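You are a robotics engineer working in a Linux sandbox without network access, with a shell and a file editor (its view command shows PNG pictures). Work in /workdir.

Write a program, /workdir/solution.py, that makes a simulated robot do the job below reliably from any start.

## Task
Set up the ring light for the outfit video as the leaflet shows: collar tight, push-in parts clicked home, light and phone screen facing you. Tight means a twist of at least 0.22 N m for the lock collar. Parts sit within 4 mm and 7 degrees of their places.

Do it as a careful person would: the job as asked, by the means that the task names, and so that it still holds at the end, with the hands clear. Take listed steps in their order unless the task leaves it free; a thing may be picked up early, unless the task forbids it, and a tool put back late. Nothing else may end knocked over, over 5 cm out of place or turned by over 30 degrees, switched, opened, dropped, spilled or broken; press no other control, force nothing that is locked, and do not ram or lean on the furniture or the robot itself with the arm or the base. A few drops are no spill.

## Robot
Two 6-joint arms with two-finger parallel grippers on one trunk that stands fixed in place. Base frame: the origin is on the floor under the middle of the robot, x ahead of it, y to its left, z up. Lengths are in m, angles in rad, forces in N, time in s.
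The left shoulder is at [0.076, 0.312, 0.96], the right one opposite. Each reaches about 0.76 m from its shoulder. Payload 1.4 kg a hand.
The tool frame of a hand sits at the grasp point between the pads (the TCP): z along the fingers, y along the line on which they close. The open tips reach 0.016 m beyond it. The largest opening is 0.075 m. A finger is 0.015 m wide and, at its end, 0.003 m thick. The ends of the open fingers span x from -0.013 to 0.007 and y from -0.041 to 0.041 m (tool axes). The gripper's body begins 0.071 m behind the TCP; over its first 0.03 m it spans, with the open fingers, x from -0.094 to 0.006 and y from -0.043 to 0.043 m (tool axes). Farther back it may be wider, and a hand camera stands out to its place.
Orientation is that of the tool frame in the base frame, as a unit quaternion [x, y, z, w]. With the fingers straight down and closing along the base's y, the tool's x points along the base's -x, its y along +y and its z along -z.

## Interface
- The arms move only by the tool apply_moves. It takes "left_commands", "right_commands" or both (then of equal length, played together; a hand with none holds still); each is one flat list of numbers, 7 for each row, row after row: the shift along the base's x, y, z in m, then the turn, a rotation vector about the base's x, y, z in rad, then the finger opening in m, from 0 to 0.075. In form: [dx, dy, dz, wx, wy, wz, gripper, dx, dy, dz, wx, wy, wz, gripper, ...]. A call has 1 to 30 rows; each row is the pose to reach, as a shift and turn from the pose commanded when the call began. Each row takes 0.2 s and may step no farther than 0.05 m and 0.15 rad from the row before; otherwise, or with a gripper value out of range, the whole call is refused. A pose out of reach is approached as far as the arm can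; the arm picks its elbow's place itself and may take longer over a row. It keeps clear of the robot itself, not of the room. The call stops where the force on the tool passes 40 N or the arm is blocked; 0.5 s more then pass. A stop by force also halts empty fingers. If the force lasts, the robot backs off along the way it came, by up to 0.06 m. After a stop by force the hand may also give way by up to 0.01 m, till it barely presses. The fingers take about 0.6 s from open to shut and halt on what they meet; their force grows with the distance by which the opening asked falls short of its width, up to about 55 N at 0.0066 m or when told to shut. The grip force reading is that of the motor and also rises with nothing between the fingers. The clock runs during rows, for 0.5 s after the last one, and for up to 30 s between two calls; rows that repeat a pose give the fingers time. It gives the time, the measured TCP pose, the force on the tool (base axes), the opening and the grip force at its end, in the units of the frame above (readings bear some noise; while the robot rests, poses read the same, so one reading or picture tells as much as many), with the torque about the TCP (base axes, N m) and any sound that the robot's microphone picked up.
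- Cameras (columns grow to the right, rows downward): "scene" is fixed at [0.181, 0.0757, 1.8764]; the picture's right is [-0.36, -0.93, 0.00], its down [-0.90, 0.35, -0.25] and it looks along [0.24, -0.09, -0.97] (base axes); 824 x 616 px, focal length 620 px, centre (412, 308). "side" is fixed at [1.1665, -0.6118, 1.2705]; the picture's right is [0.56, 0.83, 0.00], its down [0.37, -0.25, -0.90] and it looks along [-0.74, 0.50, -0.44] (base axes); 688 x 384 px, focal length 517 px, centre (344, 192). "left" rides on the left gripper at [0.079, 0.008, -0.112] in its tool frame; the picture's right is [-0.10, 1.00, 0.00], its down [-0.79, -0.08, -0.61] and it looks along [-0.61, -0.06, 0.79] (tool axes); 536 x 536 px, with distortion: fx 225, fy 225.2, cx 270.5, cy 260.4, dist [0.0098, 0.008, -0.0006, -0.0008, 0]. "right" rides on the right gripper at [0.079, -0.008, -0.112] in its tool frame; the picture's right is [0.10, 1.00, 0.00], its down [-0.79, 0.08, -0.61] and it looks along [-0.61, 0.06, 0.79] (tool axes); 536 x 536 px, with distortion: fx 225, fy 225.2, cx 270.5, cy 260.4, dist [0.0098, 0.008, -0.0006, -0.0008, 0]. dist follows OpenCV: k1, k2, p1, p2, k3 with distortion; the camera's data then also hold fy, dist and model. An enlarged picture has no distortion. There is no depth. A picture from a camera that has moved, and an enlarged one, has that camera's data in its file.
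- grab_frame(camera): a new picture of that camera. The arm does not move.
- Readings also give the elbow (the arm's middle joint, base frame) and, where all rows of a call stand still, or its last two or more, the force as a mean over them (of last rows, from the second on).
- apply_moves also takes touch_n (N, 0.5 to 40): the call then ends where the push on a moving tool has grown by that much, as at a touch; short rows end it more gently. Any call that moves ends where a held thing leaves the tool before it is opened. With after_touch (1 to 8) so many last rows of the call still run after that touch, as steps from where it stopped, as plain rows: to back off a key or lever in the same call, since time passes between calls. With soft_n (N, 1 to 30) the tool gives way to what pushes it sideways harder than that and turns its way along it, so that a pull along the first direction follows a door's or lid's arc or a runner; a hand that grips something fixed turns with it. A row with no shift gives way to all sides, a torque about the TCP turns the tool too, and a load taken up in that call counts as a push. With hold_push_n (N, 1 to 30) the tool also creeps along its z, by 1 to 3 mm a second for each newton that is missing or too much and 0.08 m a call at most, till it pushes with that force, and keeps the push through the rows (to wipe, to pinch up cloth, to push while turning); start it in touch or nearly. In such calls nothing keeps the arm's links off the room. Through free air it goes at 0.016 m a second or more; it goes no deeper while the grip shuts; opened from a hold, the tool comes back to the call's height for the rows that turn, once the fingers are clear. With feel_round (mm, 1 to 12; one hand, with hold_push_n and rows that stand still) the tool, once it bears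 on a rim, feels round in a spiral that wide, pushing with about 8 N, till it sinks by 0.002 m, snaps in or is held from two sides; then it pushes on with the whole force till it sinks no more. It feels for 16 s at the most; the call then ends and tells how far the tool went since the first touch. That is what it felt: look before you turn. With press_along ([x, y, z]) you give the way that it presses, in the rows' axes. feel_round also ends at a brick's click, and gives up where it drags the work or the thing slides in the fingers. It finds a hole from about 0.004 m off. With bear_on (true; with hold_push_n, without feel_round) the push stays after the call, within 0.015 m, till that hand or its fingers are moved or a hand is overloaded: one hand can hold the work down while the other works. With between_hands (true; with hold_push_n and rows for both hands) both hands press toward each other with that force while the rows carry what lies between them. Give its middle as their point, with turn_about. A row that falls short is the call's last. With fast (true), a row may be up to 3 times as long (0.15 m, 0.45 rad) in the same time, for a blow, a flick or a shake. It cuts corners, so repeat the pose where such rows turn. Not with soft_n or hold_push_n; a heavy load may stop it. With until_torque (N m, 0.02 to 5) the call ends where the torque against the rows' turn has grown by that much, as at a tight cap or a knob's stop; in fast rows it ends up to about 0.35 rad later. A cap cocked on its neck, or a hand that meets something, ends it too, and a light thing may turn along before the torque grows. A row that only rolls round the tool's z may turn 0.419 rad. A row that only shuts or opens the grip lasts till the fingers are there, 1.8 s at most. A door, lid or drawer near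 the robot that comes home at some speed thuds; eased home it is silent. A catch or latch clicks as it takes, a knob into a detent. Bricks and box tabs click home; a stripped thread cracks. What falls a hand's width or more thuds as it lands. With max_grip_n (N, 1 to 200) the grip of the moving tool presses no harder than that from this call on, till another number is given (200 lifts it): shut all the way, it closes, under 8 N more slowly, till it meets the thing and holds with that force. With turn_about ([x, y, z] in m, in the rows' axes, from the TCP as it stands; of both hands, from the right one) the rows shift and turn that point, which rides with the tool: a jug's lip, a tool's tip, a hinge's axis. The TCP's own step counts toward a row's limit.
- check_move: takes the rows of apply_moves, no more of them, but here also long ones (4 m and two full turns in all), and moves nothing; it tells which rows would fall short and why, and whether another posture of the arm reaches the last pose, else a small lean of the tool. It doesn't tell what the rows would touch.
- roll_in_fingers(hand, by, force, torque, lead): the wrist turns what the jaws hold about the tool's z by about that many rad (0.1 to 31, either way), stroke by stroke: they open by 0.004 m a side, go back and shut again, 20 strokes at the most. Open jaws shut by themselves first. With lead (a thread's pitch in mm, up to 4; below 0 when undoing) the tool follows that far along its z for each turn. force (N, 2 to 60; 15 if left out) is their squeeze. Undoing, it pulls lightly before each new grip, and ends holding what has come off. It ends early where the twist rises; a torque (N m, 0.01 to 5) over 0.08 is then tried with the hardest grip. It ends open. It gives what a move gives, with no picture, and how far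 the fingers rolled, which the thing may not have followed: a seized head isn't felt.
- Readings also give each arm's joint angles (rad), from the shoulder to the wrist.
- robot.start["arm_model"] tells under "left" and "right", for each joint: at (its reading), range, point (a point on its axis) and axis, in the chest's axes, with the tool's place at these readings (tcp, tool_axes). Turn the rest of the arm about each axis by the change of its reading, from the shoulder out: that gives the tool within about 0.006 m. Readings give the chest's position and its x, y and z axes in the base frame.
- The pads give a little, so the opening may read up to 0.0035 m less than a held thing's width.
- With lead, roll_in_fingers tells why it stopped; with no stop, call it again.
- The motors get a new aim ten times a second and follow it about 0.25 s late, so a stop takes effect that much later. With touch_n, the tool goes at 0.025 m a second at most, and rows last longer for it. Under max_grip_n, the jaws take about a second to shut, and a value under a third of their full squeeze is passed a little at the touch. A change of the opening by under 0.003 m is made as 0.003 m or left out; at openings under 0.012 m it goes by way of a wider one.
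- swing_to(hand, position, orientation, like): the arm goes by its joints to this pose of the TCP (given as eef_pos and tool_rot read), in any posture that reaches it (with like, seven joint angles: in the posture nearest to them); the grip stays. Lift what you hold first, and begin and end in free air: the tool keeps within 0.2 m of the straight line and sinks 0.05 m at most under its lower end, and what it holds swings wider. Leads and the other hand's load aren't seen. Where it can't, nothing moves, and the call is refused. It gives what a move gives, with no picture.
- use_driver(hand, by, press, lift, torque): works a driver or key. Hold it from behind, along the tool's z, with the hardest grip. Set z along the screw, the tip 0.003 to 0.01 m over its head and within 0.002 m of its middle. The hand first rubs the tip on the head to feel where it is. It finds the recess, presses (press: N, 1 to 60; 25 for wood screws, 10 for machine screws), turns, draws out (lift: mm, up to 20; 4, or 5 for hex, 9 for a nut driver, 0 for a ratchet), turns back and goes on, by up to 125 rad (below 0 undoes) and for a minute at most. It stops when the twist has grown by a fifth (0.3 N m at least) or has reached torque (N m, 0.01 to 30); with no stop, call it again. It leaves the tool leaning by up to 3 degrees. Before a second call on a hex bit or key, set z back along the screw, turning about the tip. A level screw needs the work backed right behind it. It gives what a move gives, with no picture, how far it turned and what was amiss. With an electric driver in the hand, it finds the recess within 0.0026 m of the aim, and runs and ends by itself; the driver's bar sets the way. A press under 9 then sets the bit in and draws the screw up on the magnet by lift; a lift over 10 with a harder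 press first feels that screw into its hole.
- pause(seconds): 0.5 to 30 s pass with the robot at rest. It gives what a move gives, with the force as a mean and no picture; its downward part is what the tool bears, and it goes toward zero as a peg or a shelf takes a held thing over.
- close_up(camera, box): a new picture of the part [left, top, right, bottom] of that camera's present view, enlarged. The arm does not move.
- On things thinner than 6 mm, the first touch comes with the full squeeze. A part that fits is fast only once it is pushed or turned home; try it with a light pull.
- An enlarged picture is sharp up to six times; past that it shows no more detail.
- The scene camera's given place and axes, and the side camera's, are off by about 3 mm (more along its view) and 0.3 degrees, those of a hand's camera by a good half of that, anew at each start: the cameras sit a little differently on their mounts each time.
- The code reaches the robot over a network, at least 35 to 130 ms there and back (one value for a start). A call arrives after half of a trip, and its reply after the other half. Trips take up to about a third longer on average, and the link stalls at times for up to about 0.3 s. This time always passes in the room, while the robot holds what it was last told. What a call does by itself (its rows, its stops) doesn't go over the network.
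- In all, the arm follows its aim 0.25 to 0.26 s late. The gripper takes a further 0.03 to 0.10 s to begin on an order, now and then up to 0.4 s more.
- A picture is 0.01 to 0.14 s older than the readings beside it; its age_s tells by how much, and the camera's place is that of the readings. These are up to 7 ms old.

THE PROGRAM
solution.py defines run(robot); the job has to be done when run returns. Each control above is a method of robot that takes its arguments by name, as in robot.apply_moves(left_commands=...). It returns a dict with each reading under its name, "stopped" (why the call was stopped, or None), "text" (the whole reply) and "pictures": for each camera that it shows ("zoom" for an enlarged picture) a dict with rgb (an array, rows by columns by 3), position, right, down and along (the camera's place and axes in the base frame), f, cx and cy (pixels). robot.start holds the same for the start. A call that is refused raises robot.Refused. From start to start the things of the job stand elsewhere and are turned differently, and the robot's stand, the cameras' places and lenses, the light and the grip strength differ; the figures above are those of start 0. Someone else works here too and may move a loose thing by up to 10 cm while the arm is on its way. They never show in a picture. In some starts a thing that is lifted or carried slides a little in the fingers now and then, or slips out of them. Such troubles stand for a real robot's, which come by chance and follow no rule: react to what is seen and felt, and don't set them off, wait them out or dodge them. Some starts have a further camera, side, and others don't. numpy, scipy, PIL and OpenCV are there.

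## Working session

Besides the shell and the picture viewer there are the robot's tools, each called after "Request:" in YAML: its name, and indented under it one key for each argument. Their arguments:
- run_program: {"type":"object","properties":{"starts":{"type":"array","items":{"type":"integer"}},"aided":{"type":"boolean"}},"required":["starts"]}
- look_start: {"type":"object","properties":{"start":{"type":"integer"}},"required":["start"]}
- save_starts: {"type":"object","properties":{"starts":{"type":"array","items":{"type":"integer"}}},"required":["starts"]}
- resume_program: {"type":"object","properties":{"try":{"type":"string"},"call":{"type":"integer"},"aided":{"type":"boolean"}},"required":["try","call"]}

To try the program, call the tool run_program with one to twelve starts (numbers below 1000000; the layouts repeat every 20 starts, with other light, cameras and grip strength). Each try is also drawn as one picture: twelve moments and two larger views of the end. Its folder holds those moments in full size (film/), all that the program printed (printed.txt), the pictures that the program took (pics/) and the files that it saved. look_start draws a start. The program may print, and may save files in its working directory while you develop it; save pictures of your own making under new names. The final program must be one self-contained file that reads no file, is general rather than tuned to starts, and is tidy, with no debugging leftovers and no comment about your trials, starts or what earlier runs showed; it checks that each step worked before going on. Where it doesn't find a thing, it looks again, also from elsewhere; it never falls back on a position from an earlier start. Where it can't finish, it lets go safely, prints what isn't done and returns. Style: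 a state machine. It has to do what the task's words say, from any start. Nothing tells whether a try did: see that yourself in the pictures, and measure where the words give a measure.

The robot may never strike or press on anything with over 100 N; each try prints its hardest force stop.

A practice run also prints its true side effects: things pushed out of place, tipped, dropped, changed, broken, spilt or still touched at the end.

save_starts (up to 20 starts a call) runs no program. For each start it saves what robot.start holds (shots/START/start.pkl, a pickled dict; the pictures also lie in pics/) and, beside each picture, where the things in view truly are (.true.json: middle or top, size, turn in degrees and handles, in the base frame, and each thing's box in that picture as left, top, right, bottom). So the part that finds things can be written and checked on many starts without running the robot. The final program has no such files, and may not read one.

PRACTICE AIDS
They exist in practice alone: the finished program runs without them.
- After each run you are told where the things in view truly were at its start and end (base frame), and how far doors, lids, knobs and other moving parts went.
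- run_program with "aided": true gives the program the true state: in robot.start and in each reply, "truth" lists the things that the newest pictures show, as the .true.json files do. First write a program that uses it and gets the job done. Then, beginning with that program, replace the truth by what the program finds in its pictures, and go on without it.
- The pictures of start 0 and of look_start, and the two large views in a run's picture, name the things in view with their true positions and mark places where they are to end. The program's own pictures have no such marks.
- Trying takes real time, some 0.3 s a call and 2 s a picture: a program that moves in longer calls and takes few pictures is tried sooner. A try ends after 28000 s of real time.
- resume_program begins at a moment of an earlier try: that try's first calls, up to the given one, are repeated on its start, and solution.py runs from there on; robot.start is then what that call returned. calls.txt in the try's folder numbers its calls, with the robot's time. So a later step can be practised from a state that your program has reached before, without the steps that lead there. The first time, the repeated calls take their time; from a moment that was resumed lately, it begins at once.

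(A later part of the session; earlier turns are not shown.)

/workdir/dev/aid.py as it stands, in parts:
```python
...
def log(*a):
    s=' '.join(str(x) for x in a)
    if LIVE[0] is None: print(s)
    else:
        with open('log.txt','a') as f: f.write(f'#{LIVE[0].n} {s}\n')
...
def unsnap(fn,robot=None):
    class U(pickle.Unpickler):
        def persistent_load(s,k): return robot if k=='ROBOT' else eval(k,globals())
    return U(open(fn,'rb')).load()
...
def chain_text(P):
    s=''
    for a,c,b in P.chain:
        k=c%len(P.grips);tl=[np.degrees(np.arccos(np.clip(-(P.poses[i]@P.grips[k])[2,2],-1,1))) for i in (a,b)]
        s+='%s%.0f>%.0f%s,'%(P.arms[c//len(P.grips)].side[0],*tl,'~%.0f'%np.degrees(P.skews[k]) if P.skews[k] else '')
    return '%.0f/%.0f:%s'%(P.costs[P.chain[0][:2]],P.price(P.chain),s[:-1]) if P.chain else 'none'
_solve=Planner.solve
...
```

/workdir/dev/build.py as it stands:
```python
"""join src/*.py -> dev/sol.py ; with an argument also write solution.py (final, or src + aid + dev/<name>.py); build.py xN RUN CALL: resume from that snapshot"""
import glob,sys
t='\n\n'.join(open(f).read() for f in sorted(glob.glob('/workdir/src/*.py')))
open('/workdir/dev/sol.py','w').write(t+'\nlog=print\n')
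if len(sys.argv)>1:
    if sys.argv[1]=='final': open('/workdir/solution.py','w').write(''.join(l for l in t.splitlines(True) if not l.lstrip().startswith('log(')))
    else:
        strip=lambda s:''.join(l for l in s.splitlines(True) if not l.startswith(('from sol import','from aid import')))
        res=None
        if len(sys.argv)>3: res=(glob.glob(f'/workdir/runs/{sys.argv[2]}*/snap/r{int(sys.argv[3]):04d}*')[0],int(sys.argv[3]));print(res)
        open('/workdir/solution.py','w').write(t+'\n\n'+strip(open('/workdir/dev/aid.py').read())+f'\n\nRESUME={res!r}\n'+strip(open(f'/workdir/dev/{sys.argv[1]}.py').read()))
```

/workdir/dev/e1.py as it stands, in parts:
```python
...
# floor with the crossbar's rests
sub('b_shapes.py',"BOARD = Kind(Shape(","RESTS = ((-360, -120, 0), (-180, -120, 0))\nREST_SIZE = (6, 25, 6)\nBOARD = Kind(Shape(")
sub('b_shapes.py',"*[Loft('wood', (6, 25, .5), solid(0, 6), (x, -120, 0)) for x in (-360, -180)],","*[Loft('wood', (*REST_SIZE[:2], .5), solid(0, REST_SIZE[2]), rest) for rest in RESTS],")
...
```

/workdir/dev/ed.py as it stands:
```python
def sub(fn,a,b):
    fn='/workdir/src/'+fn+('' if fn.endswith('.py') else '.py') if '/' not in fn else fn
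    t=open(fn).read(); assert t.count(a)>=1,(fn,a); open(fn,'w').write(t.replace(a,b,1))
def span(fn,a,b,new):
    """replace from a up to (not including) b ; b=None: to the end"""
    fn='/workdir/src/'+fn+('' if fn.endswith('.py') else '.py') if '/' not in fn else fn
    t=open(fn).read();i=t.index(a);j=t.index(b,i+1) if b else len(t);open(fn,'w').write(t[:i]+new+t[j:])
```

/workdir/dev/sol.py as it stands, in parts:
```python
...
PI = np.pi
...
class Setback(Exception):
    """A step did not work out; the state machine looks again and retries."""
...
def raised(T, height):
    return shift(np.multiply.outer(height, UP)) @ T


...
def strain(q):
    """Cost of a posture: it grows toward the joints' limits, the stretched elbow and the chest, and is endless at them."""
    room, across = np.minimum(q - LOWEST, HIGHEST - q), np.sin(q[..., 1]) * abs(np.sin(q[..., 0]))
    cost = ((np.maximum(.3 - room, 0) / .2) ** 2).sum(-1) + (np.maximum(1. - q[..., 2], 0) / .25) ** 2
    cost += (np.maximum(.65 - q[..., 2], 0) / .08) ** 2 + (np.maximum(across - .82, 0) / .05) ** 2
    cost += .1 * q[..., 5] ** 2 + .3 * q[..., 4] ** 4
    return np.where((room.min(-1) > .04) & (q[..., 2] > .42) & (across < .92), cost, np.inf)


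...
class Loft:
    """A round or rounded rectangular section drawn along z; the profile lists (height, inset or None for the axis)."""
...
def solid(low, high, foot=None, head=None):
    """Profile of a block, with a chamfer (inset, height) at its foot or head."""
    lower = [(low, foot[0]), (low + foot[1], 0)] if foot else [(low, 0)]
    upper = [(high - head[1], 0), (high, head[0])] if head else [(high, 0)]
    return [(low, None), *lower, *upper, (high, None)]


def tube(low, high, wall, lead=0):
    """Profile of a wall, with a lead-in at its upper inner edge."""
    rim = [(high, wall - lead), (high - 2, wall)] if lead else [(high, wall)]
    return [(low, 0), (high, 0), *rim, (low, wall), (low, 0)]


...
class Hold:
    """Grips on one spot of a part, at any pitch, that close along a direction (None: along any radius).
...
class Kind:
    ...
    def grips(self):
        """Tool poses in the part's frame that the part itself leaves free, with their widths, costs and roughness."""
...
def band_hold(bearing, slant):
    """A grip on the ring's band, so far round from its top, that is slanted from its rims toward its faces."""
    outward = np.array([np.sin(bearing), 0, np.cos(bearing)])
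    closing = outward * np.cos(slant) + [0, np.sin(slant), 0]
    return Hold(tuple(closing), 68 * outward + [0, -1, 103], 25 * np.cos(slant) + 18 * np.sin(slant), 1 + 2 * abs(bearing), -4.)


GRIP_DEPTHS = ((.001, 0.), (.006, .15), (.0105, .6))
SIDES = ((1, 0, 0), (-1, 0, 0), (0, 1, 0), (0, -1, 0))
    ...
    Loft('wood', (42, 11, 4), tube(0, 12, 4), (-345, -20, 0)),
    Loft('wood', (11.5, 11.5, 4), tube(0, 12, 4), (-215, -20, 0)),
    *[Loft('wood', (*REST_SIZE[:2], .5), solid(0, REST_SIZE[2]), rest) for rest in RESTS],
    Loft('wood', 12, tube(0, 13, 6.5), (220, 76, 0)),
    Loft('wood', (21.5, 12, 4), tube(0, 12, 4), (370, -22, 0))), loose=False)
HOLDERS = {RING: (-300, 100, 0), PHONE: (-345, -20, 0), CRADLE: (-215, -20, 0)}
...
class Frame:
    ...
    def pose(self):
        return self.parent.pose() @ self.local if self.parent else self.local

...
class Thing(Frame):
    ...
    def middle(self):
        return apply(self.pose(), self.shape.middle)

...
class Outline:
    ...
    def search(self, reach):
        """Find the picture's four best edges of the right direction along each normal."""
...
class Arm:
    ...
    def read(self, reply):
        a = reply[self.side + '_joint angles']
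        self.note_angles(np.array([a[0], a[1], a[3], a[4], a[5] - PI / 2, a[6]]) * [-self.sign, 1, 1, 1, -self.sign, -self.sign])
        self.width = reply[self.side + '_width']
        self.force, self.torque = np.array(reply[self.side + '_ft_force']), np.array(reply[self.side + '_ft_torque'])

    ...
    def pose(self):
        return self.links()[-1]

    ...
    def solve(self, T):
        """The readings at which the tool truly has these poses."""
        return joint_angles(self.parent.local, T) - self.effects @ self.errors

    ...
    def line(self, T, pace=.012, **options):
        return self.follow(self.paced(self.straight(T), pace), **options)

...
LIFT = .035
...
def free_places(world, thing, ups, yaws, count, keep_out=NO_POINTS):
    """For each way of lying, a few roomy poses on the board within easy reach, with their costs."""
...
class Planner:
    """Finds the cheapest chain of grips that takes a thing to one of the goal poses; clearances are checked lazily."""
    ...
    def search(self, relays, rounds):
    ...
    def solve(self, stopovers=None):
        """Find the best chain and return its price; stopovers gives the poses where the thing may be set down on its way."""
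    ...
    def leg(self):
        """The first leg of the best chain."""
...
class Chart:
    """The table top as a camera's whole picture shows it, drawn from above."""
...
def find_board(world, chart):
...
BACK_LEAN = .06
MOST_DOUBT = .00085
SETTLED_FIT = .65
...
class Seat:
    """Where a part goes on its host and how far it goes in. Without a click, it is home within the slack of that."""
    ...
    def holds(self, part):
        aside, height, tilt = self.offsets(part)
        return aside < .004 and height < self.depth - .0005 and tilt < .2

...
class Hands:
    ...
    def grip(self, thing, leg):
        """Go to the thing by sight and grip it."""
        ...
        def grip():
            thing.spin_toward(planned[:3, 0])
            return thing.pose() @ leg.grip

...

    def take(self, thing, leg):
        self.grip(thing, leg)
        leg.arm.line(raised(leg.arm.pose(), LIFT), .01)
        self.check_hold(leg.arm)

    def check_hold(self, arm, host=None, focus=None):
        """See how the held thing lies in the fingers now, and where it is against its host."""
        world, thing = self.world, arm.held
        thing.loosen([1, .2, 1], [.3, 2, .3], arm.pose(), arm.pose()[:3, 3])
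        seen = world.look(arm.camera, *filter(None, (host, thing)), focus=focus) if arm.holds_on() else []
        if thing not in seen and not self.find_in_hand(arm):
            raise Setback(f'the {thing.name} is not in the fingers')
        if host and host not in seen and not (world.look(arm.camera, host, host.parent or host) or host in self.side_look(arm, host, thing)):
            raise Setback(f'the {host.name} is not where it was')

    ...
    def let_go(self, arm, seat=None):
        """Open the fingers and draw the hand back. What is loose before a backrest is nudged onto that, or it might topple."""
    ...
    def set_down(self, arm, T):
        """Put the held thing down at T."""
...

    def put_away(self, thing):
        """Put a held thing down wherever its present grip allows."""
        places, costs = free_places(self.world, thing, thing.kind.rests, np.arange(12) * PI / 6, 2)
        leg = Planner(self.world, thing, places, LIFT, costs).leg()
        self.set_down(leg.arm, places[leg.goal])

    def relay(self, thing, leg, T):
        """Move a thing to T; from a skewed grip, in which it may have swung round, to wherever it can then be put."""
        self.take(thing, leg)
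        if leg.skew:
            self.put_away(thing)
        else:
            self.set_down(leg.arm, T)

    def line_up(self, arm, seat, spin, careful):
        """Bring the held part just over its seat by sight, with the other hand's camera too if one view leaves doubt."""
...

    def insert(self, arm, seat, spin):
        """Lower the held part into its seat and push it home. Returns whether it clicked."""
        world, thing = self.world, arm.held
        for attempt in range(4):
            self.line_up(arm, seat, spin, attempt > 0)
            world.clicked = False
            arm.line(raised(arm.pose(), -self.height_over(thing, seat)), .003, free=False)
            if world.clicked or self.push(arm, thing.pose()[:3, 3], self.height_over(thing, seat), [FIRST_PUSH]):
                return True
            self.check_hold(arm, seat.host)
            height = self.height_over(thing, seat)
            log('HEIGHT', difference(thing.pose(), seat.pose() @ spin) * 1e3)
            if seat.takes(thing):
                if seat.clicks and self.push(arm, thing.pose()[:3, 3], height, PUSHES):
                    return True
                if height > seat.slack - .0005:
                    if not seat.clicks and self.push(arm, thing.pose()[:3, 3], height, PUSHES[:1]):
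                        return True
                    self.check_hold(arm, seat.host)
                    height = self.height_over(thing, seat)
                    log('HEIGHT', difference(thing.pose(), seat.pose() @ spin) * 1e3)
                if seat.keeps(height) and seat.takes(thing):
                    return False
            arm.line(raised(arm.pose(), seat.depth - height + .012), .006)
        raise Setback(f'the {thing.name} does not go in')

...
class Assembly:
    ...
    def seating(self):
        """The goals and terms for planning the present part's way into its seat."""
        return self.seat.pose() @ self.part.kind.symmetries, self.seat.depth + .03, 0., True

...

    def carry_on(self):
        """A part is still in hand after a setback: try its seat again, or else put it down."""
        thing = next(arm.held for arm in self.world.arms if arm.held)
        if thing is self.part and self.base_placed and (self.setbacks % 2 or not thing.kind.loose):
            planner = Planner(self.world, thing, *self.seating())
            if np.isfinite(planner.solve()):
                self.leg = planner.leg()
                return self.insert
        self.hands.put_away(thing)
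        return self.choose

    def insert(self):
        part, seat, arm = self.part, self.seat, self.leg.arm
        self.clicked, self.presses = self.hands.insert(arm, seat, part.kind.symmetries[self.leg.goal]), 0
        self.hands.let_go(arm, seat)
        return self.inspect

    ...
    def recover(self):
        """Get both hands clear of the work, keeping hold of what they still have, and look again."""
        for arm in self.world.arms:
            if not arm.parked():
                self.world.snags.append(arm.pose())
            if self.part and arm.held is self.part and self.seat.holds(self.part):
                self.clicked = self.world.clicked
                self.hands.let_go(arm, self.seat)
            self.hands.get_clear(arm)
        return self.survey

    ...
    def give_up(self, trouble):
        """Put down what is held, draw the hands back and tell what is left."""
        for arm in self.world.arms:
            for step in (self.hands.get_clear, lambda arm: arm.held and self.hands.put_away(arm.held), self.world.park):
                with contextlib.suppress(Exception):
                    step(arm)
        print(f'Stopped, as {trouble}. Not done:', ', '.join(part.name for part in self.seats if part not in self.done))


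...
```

```bash
cd /workdir/dev; cat > /tmp/e.py <<'E'
from ed import *
sub('b_shapes',"""    Loft('wood', (11.5, 11.5, 4), tube(0, 12, 4), (-215, -20, 0)),
""","""    Loft('wood', (11.5, 11.5, 4), tube(0, 12, 4), (-215, -20, 0)),
    Loft('wood', (4.6, 4.6, .5), solid(0, 14.5, head=(1.5, 3)), (-300, 100, 0)),
""")
sub('b_shapes',"""    return Hold(tuple(closing), 68 * outward + [0, -1, 103], 25 * np.cos(slant) + 18 * np.sin(slant), 1 + 2 * abs(bearing), -4.)
""","""    cost = 1 + 2 * abs(bearing) + 6 * min(slant, abs(slant - BAND_DIAGONAL))
    return Hold(tuple(closing), 68 * outward + [0, -1, 103], 25 * np.cos(slant) + 18 * np.sin(slant), cost, -4.)
""")
sub('b_shapes','''"""A grip on the ring's band, so far round from its top, that is slanted from its rims toward its faces."""''','''"""A grip on the ring's band, so far round from its top. It holds best across the rims or from corner to corner."""''')
sub('b_shapes','GRIP_DEPTHS = (','BAND_DIAGONAL = np.arctan2(18.6, 23)\nGRIP_DEPTHS = (')
sub('a_math','''    cost += .1 * q[..., 5] ** 2 + .3 * q[..., 4] ** 4
    return np.where((room.min(-1) > .04) & (q[..., 2] > .42) & (across < .92), cost, np.inf)''','''    cost += (np.maximum(abs(q[..., 0]) - 1.1, 0) / .2) ** 2 + .1 * q[..., 5] ** 2 + .3 * q[..., 4] ** 4
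    return np.where((room.min(-1) > .04) & (q[..., 2] > .42) & (across < .92) & (abs(q[..., 0]) < 1.42), cost, np.inf)''')
sub('h_work','return aside < .004 and height < self.depth - .0005 and tilt < .2','return aside < (.007 if height < .003 else .004) and height < self.depth - .0005 and tilt < .2')
span('h_work','    def take(self','    def check_hold','''    def take(self, thing, leg):
        """Grip the thing and lift it, till it is seen to be clear of what it stood in."""
        self.grip(thing, leg)
        arm, top = leg.arm, thing.middle()[2] + LIFT
        for _ in range(3):
            arm.line(raised(arm.pose(), min(top - thing.middle()[2], LIFT)), .01)
            self.check_hold(arm)
            if thing.middle()[2] > top - .012:
                break

''')
span('h_work','    def put_away(self','    def relay(self','''    def put_away(self, thing):
        """Put a held thing back in its holder, or else down wherever its present grip allows."""
        world, arm = self.world, thing.parent
        if thing.kind in HOLDERS:
            holder = Seat(world.board, HOLDERS[thing.kind], HOLDER_DEPTH, False, .005)
            if np.isfinite(Planner(world, thing, [holder.pose()], holder.depth + .03).solve()):
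                if not find_board(world, Chart(world, world.scene)):
                    raise Setback('the board is not where it was')
                self.insert(arm, holder, np.eye(4))
                self.let_go(arm)
                return
        places, costs = free_places(world, thing, thing.kind.rests, np.arange(12) * PI / 6, 2)
        self.set_down(arm, places[Planner(world, thing, places, LIFT, costs).leg().goal])

''')
sub('h_work','MOST_DOUBT =','HOLDER_DEPTH = .014\nMOST_DOUBT =')
E
./py /tmp/e.py; python build.py; cat > /tmp/t.py <<'E'
import aid
from aid import *
import glob,re
from multiprocessing import Pool
def one(d):
    out=[]
    for st in('fetch','press'):
        m=re.search(r'#(\d+) STATE %s ring'%st,open(d+'/log.txt').read())
        if not m: continue
        A,_=unsnap(f'{d}/snap/r{int(m.group(1)):04d}_{st}.pkl');t=A.part
        P=Planner(A.world,t,*A.seating()) if st=='fetch' else Planner(A.world,t,[t.pose()],seating=True,tilt_cost=12.)
        aid._solve(P);k=P.chain[0][1]%len(P.grips);out.append(chain_text(P)+' slant%.0f'%np.degrees(np.arcsin(abs(P.grips[k][1,1]))))
    return d[-3:],out
for r in Pool(4).map(one,sorted(glob.glob('/workdir/runs/04[67]_*'))): print(*r)
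E
./py /tmp/t.py; cd ../runs; for a in 108:326 119:372 111:294 114:283 114:314; do s=${a%:*}; n=${a#*:}; k=$(grep -n "^#$n SETBACK" 047_start$s/log.txt | cut -d: -f1); echo == $s; head -$k 047_start$s/log.txt | grep PLAN | tail -1 | cut -c1-100; sed -n "$((k-7)),$((k-1))p" 047_start$s/log.txt | grep -v settle | cut -c1-130; done
```

```text
t80 ['2/3:l51>51 slant42', '3/6:r26>26 slant42']
t82 ['2/3:l50>51 slant42', '3/6:r25>25 slant42']
t83 ['1/3:l51>51 slant42', '3/5:r31>31 slant90']
t86 ['2/3:r59>59 slant42', '3/7:r27>27 slant42']
t87 ['1/3:l48>49 slant42', '4/8:r37>37 slant54']
t88 ['1/3:l48>47 slant42', '4/7:r25>25 slant42']
t89 ['2/3:l52>51 slant42', '3/6:r25>25 slant42']
t90 ['2/3:l51>51 slant42', '3/6:r25>25 slant42']
t91 ['2/3:l49>48 slant42']
t93 ['1/3:l48>49 slant42']
t96 ['1/3:l48>48 slant42', '3/6:l39>39 slant90']
t97 ['2/3:l55>55 slant42', '3/7:r27>27 slant42']
100 ['2/3:l50>51 slant42', '3/6:r24>24 slant42']
101 ['2/3:l55>55 slant42', '3/6:r26>26 slant42']
104 ['1/3:l48>48 slant42']
105 ['2/4:l59>60 slant42', '3/6:r26>26 slant42']
108 ['2/3:l51>51 slant42']
109 ['2/3:l51>51 slant42', '3/6:r25>25 slant42']
111 ['2/3:l49>49 slant42', '3/7:r25>25 slant42']
112 ['2/3:l55>54 slant42', '3/6:r24>24 slant42']
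114 ['2/3:l48>48 slant42', '3/6:r24>24 slant42']
115 ['2/3:l55>55 slant42']
118 ['2/3:l54>54 slant42', '3/6:r24>24 slant42']
119 ['2/3:l53>54 slant42', '3/6:r24>24 slant42']
== 108
#309 PLAN crossbar 3/6:r50>50 w 0.027 cpu0.1
#321   move right 27 travel line_up at [ 472. -157.  908.] short [ 0.1 -3.5 -2.7] 0.6deg F [ 4.  1. -1.] w27.4
#322   right base BAD moved [0. 0. 0.] 0.0deg cpu0.0
#322   right crossbar BAD moved [0. 0. 0.] 0.0deg cpu0.0
#323   right crossbar BAD q0.25 s4 n299 moved [ -3.    3.4 -12.6] 25.2deg cpu0.3
#324   move left 22 travel watcher at [339. -81. 983.] short [ 2.9 -6.8  5.7] 1.1deg F [-0.  1.  2.] w74.9
#325   left crossbar BAD q0.31 s0 n547 moved [-0.9 -1.3 -0.6] 1.1deg cpu0.4
#326   move left 21 travel park at [ 243.  457. 1123.] short [ 0.6  4.2 -8.2] 1.3deg F [ 2. -0.  2.] w74.9
== 119
#364 PLAN crossbar 3/6:l43>45 w 0.027 cpu0.1
#366   left crossbar ok  q0.58 s1 n502 moved [ 1.2 -0.4 -1.9] 1.5deg cpu0.5
#367   move left 5 line grip at [430. 153. 765.] short [-0.  -0.2  1.1] 0.5deg F [-2.  0.  1.] w44.5
#368   left crossbar ok  q0.63 s2 n424 moved [-1.8  0.7 -0.4] 0.7deg cpu0.3
#369   move left 5 line grip at [439. 141. 751.] short [-0.1  0.5 -0.8] 0.4deg F [-3.  2.  2.] w44.5
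#371 SAYS ['stopped in row 6 (left hand): the held thing left the tool; the commanded pose is now the measured one']
#372   move left 6 line take at [449. 139. 792.] short [-9.5  1.7 -5.4] 2.1deg F [ 1. -1.  0.] w0.0
== 111
#277 PLAN crossbar 3/19:l3>0,l30>30 w 0.0225 cpu1.2
#286   left crossbar ok  q0.70 s0 n561 moved [-1.2  1.7  0.9] 0.6deg cpu0.2
#287   move left 6 travel set_down at [416. 139. 797.] short [-0.1  0.9  2.7] 0.3deg F [-4.  2. -0.] w22.8
#288   left crossbar ok  q0.70 s1 n559 moved [ 0.3  0.  -1.4] 2.2deg cpu0.1
#289   move left 5 line set_down at [415. 139. 777.] short [ 2.1  0.3 -2.3] 0.3deg F [-3.  1.  0.] w22.8
#290   move left 7 line set_down at [417. 140. 767.] short [ 0.  -1.2 -4.4] 0.7deg F [-2.  0.  3.] w22.8
#293   move left 8 line let_go at [418. 139. 821.] short [ 0.3 -0.5  1.8] 0.1deg F [ 3. -1. -1.] w40.8
#294   left crossbar BAD q0.41 s1 n605 moved [-1.7  0.4  1.3] 4.3deg cpu0.4
== 114
#280 PLAN crossbar 3/5:l39>40 w 0.027 cpu0.3
#279 STATE tick_off knob t 394.5 wall 599
#279 STATE choose crossbar t 394.5 wall 599
#280 STATE fetch crossbar t 394.5 wall 600
#280 PLAN crossbar 3/5:l39>40 w 0.027 cpu0.3
#281   move right 22 travel park at [ 186. -462. 1103.] short [-0.4  0.8 -2.3] 0.8deg F [ 3. -0.  1.] w42.8
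#282   move left 15 travel grip at [363. 287. 796.] short [ 0.8 -0.7  1.9] 1.0deg F [0. 0. 2.] w44.4
#283   left crossbar BAD q0.39 s4 n540 moved [-1.5  1.7 -4. ] 1.9deg cpu0.3
== 114
#297 PLAN crossbar 3/18:l16>0,l25>25 w 0.0225 cpu1.0
#306   left crossbar ok  q0.70 s0 n564 moved [1.2 0.6 0.2] 0.4deg cpu0.2
#307   move left 13 travel set_down at [421. 176. 805.] short [-0.5 -1.2 -1.7] 0.1deg F [ 0. -1.  1.] w22.8
#308   left crossbar ok  q0.68 s0 n560 moved [ 0.1  0.  -0. ] 0.9deg cpu0.3
#309   move left 6 line set_down at [419. 174. 776.] short [1.2 0.7 0.3] 0.2deg F [-0. -0.  0.] w22.8
#310   move left 6 line set_down at [420. 175. 768.] short [-0.1 -1.3 -3.9] 0.4deg F [0. 1. 1.] w22.8
#313   move left 8 line let_go at [418. 176. 820.] short [ 0.7 -0.2  2.9] 0.3deg F [ 1. -0. -1.] w40.7
#314   left crossbar BAD q0.40 s2 n608 moved [-3.3  0.7  1.6] 4.2deg cpu0.4
```

```bash
cd /workdir/dev; cat > /tmp/e.py <<'E'
from ed import *
span('h_work','    def put_away(self','    def relay(self','''    def put_down(self, arm):
        """Put the held thing down wherever its present grip allows."""
        thing = arm.held
        places, costs = free_places(self.world, thing, thing.kind.rests, np.arange(12) * PI / 6, 2)
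        self.set_down(arm, places[Planner(self.world, thing, places, LIFT, costs).leg().goal])

    def put_away(self, arm):
        """Put the held thing back in its holder, or down if it has none."""
        world, thing = self.world, arm.held
        if thing.kind not in HOLDERS:
            return self.put_down(arm)
        if not find_board(world, Chart(world, world.scene)):
            raise Setback('the board is not where it was')
        holder = Seat(world.board, HOLDERS[thing.kind], HOLDER_DEPTH, False, .005)
        if not np.isfinite(Planner(world, thing, [holder.pose()], holder.depth + .03).solve()):
            raise Setback(f'the {thing.name} can be brought neither to its seat nor to its holder')
        self.insert(arm, holder, np.eye(4))
        self.let_go(arm)

''')
sub('h_work','''            self.put_away(thing)
        else:''','''            self.put_down(leg.arm)
        else:''')
span('k_job','    def carry_on(self','    def insert(self','''    def carry_on(self):
        """A part is still in hand after a setback: try its seat again or, now and then, put it away to be taken anew."""
        arm = next(arm for arm in self.world.arms if arm.held)
        if arm.held is self.part and self.base_placed and self.setbacks % (2 if arm.held.kind.loose else 3):
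            planner = Planner(self.world, arm.held, *self.seating())
            if np.isfinite(planner.solve()):
                self.leg = planner.leg()
                return self.insert
        self.hands.put_away(arm)
        return self.choose

''')
span('k_job','''        for arm in self.world.arms:
            for step in (self.hands.get_clear''','''        print(f'Stopped''','''        hands = self.hands
        for arm in self.world.arms:
            for step in (hands.get_clear, hands.put_away, hands.put_down, self.world.park):
                with contextlib.suppress(Exception):
                    if arm.held or step not in (hands.put_away, hands.put_down):
                        step(arm)
''')
E
./py /tmp/e.py; echo "11 6 400" > stop.txt; cat over.py; python build.py x9 047_start115 595; grep -n "put_away\|put_down" ../src/*.py
```

```text
('/workdir/runs/047_start115/snap/r0595_recover.pkl', 595)
../src/h_work.py:206:    def put_down(self, arm):
../src/h_work.py:212:    def put_away(self, arm):
../src/h_work.py:216:            return self.put_down(arm)
../src/h_work.py:229:            self.put_down(leg.arm)
../src/k_job.py:175:        self.hands.put_away(arm)
../src/k_job.py:256:            for step in (hands.get_clear, hands.put_away, hands.put_down, self.world.park):
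../src/k_job.py:258:                    if arm.held or step not in (hands.put_away, hands.put_down):
```

```bash
cd /workdir; ls; wc -l src/*; cat stop.txt dev/stop.txt 2>/dev/null; tail -30 solution.py
```

```text
__pycache__
dev
pics
runs
shots
solution.py
src
start0
v
   172 src/a_math.py
   370 src/b_shapes.py
   345 src/c_world.py
   223 src/d_arm.py
   254 src/e_scene.py
   206 src/f_plan.py
   284 src/g_find.py
   341 src/h_work.py
   262 src/i_slide.py
    89 src/j_screw.py
   264 src/k_job.py
  2810 total
11 6 400
    for o in tr:
        if o['name']=='floral shorts': w.fixtures.append(Hulls(np.array([[*c[:2],z] for c in o['corners']+o['own_corners'] for z in(.72,o['top_z'])])).cloud)
        n=[k for k,v in TRUE.items() if v==o['name'] and k!='board']
        if not n: continue
        n=n[0];k=KINDS[n];name='second battery' if n in T else n;t=T[name]=w.add(name,k);c=np.array(o['centre'])
        t.put(shift(c)@turn(2,np.radians(o['yaw']))@shift(-k.shape.middle),2,2 if o['tilt']<2 else 8)
        if o['tilt']>8:
            v=w.picture(w.scene,c+box(*[(-1,1)]*3)*k.shape.radius*1e3);t.put(recognise(w,v,k,c,.006,[(1,0,0)] if o['tilt']>60 and k.round else None)[0].T,3,6)
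    for t in T.values(): w.look(w.scene,t)
    return w,T


RESUME=('/workdir/runs/047_start115/snap/r0595_recover.pkl', 595)
def run(robot):
    if RESUME:
        A,name=unsnap(RESUME[0],Rec(robot,RESUME[1]));A.world.robot.moved=robot.start
        L=dict(globals(),A=A,name=name,w=A.world);exec(open('/workdir/dev/over.py').read(),L);name=L['name']
    else:
        A=Assembly(Rec(robot));name='survey'
    STOP=open('/workdir/dev/stop.txt').read().split()
    state=getattr(A,name);w=A.world;n=0;t0=time.time()
    A.__dict__.setdefault('slides',0);n0=w.robot.n
    while state and len(A.done)<int(STOP[0]) and w.robot.n-n0<int(STOP[2]) and time.time()-t0<3600:
        if state.__name__ not in('choose','tick_off'): snap((A,state.__name__),'r%04d_%s'%(w.robot.n,state.__name__));log('STATE',state.__name__,A.part.name if A.part else '','t',w.robot.moved.get('clock'),'wall %.0f'%(time.time()-t0))
        try: state=state()
        except Exception as e:
            if not isinstance(e,Setback): log(traceback.format_exc());print(traceback.format_exc()[-600:]);return
            log('SETBACK',e,'in',[f.name for f in traceback.extract_tb(e.__traceback__)][1:]);print('SETBACK #%d'%w.robot.n,e);n+=1;A.setbacks+=1;state=A.recover
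            if n>int(STOP[1]): return
    snap((A,'choose'),'r%04d_end'%w.robot.n);log('END wall %.0f'%(time.time()-t0))
```

Request:
resume_program:
  try: "047_start115"
  call: 595

```text
start 115: the program ran to its end; ended at 1404 s after 215 calls; force stops 0; side effects: none; picture: runs/048_start115/film.png
truly, at the start (base frame, m): light stand base middle [0.496, -0.064, 0.793], turned -89.0 degrees; shutter remote middle [0.606, -0.432, 0.755], turned 43.0 degrees; crossbar middle [0.337, 0.028, 0.747], turned 82.0 degrees; phone middle [0.428, 0.28, 0.8], turned -89.0 degrees; battery pack middle [0.612, -0.272, 0.742], turned 149.0 degrees; battery pack middle [0.427, -0.492, 0.742], turned -91.0 degrees; dimmer knob middle [0.448, -0.319, 0.738], turned 74.0 degrees; lock collar middle [0.277, -0.252, 0.732], turned 154.0 degrees; ring light middle [0.549, 0.237, 0.82], turned -89.0 degrees; phone cradle middle [0.431, 0.15, 0.768], turned -89.0 degrees; microphone middle [0.34, -0.363, 0.74], turned -2.0 degrees; microphone windshield middle [0.404, -0.382, 0.747], turned 68.0 degrees; beige felt board middle [0.456, -0.065, 0.731], turned -89.0 degrees
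truly, at the end (base frame, m): light stand base middle [0.443, -0.13, 0.793], turned -88.0 degrees; shutter remote middle [0.411, -0.23, 0.771], turned -88.0 degrees; crossbar middle [0.488, -0.128, 0.817], turned -88.0 degrees; phone middle [0.396, 0.253, 0.8], turned -88.0 degrees; battery pack middle [0.404, -0.04, 0.759], turned -88.0 degrees; battery pack middle [0.406, -0.107, 0.759], turned 93.0 degrees; dimmer knob middle [0.408, -0.173, 0.755], turned 50.0 degrees; lock collar middle [0.488, -0.129, 0.824], turned 56.0 degrees; ring light middle [0.485, -0.027, 0.795], turned -140.0 degrees; phone cradle middle [0.484, 0.007, 0.855], turned -88.0 degrees; microphone middle [0.493, -0.263, 0.855], turned 170.0 degrees; microphone windshield middle [0.493, -0.263, 0.885], turned -147.0 degrees; floral shorts middle [0.409, 0.519, 0.754], its own corners (two of the hem, then the upper outer ends) [[0.399, 0.473, 0.721], [0.528, 0.482, 0.721], [0.528, 0.586, 0.725], [0.379, 0.612, 0.722]], the middle of its top edge [0.485, 0.539, 0.721], 18% lying open
SETBACK #684 the ring light does not go in
SETBACK #692 the ring light can be brought neither to its seat nor to its holder
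SETBACK #709 the base is not where it was
SETBACK #721 the base is not where it was
SETBACK #730 the ring light can be brought neither to its seat nor to its holder
SETBACK #801 the ring light is not in its seat
SETBACK #810 no grip reaches the ring light
```

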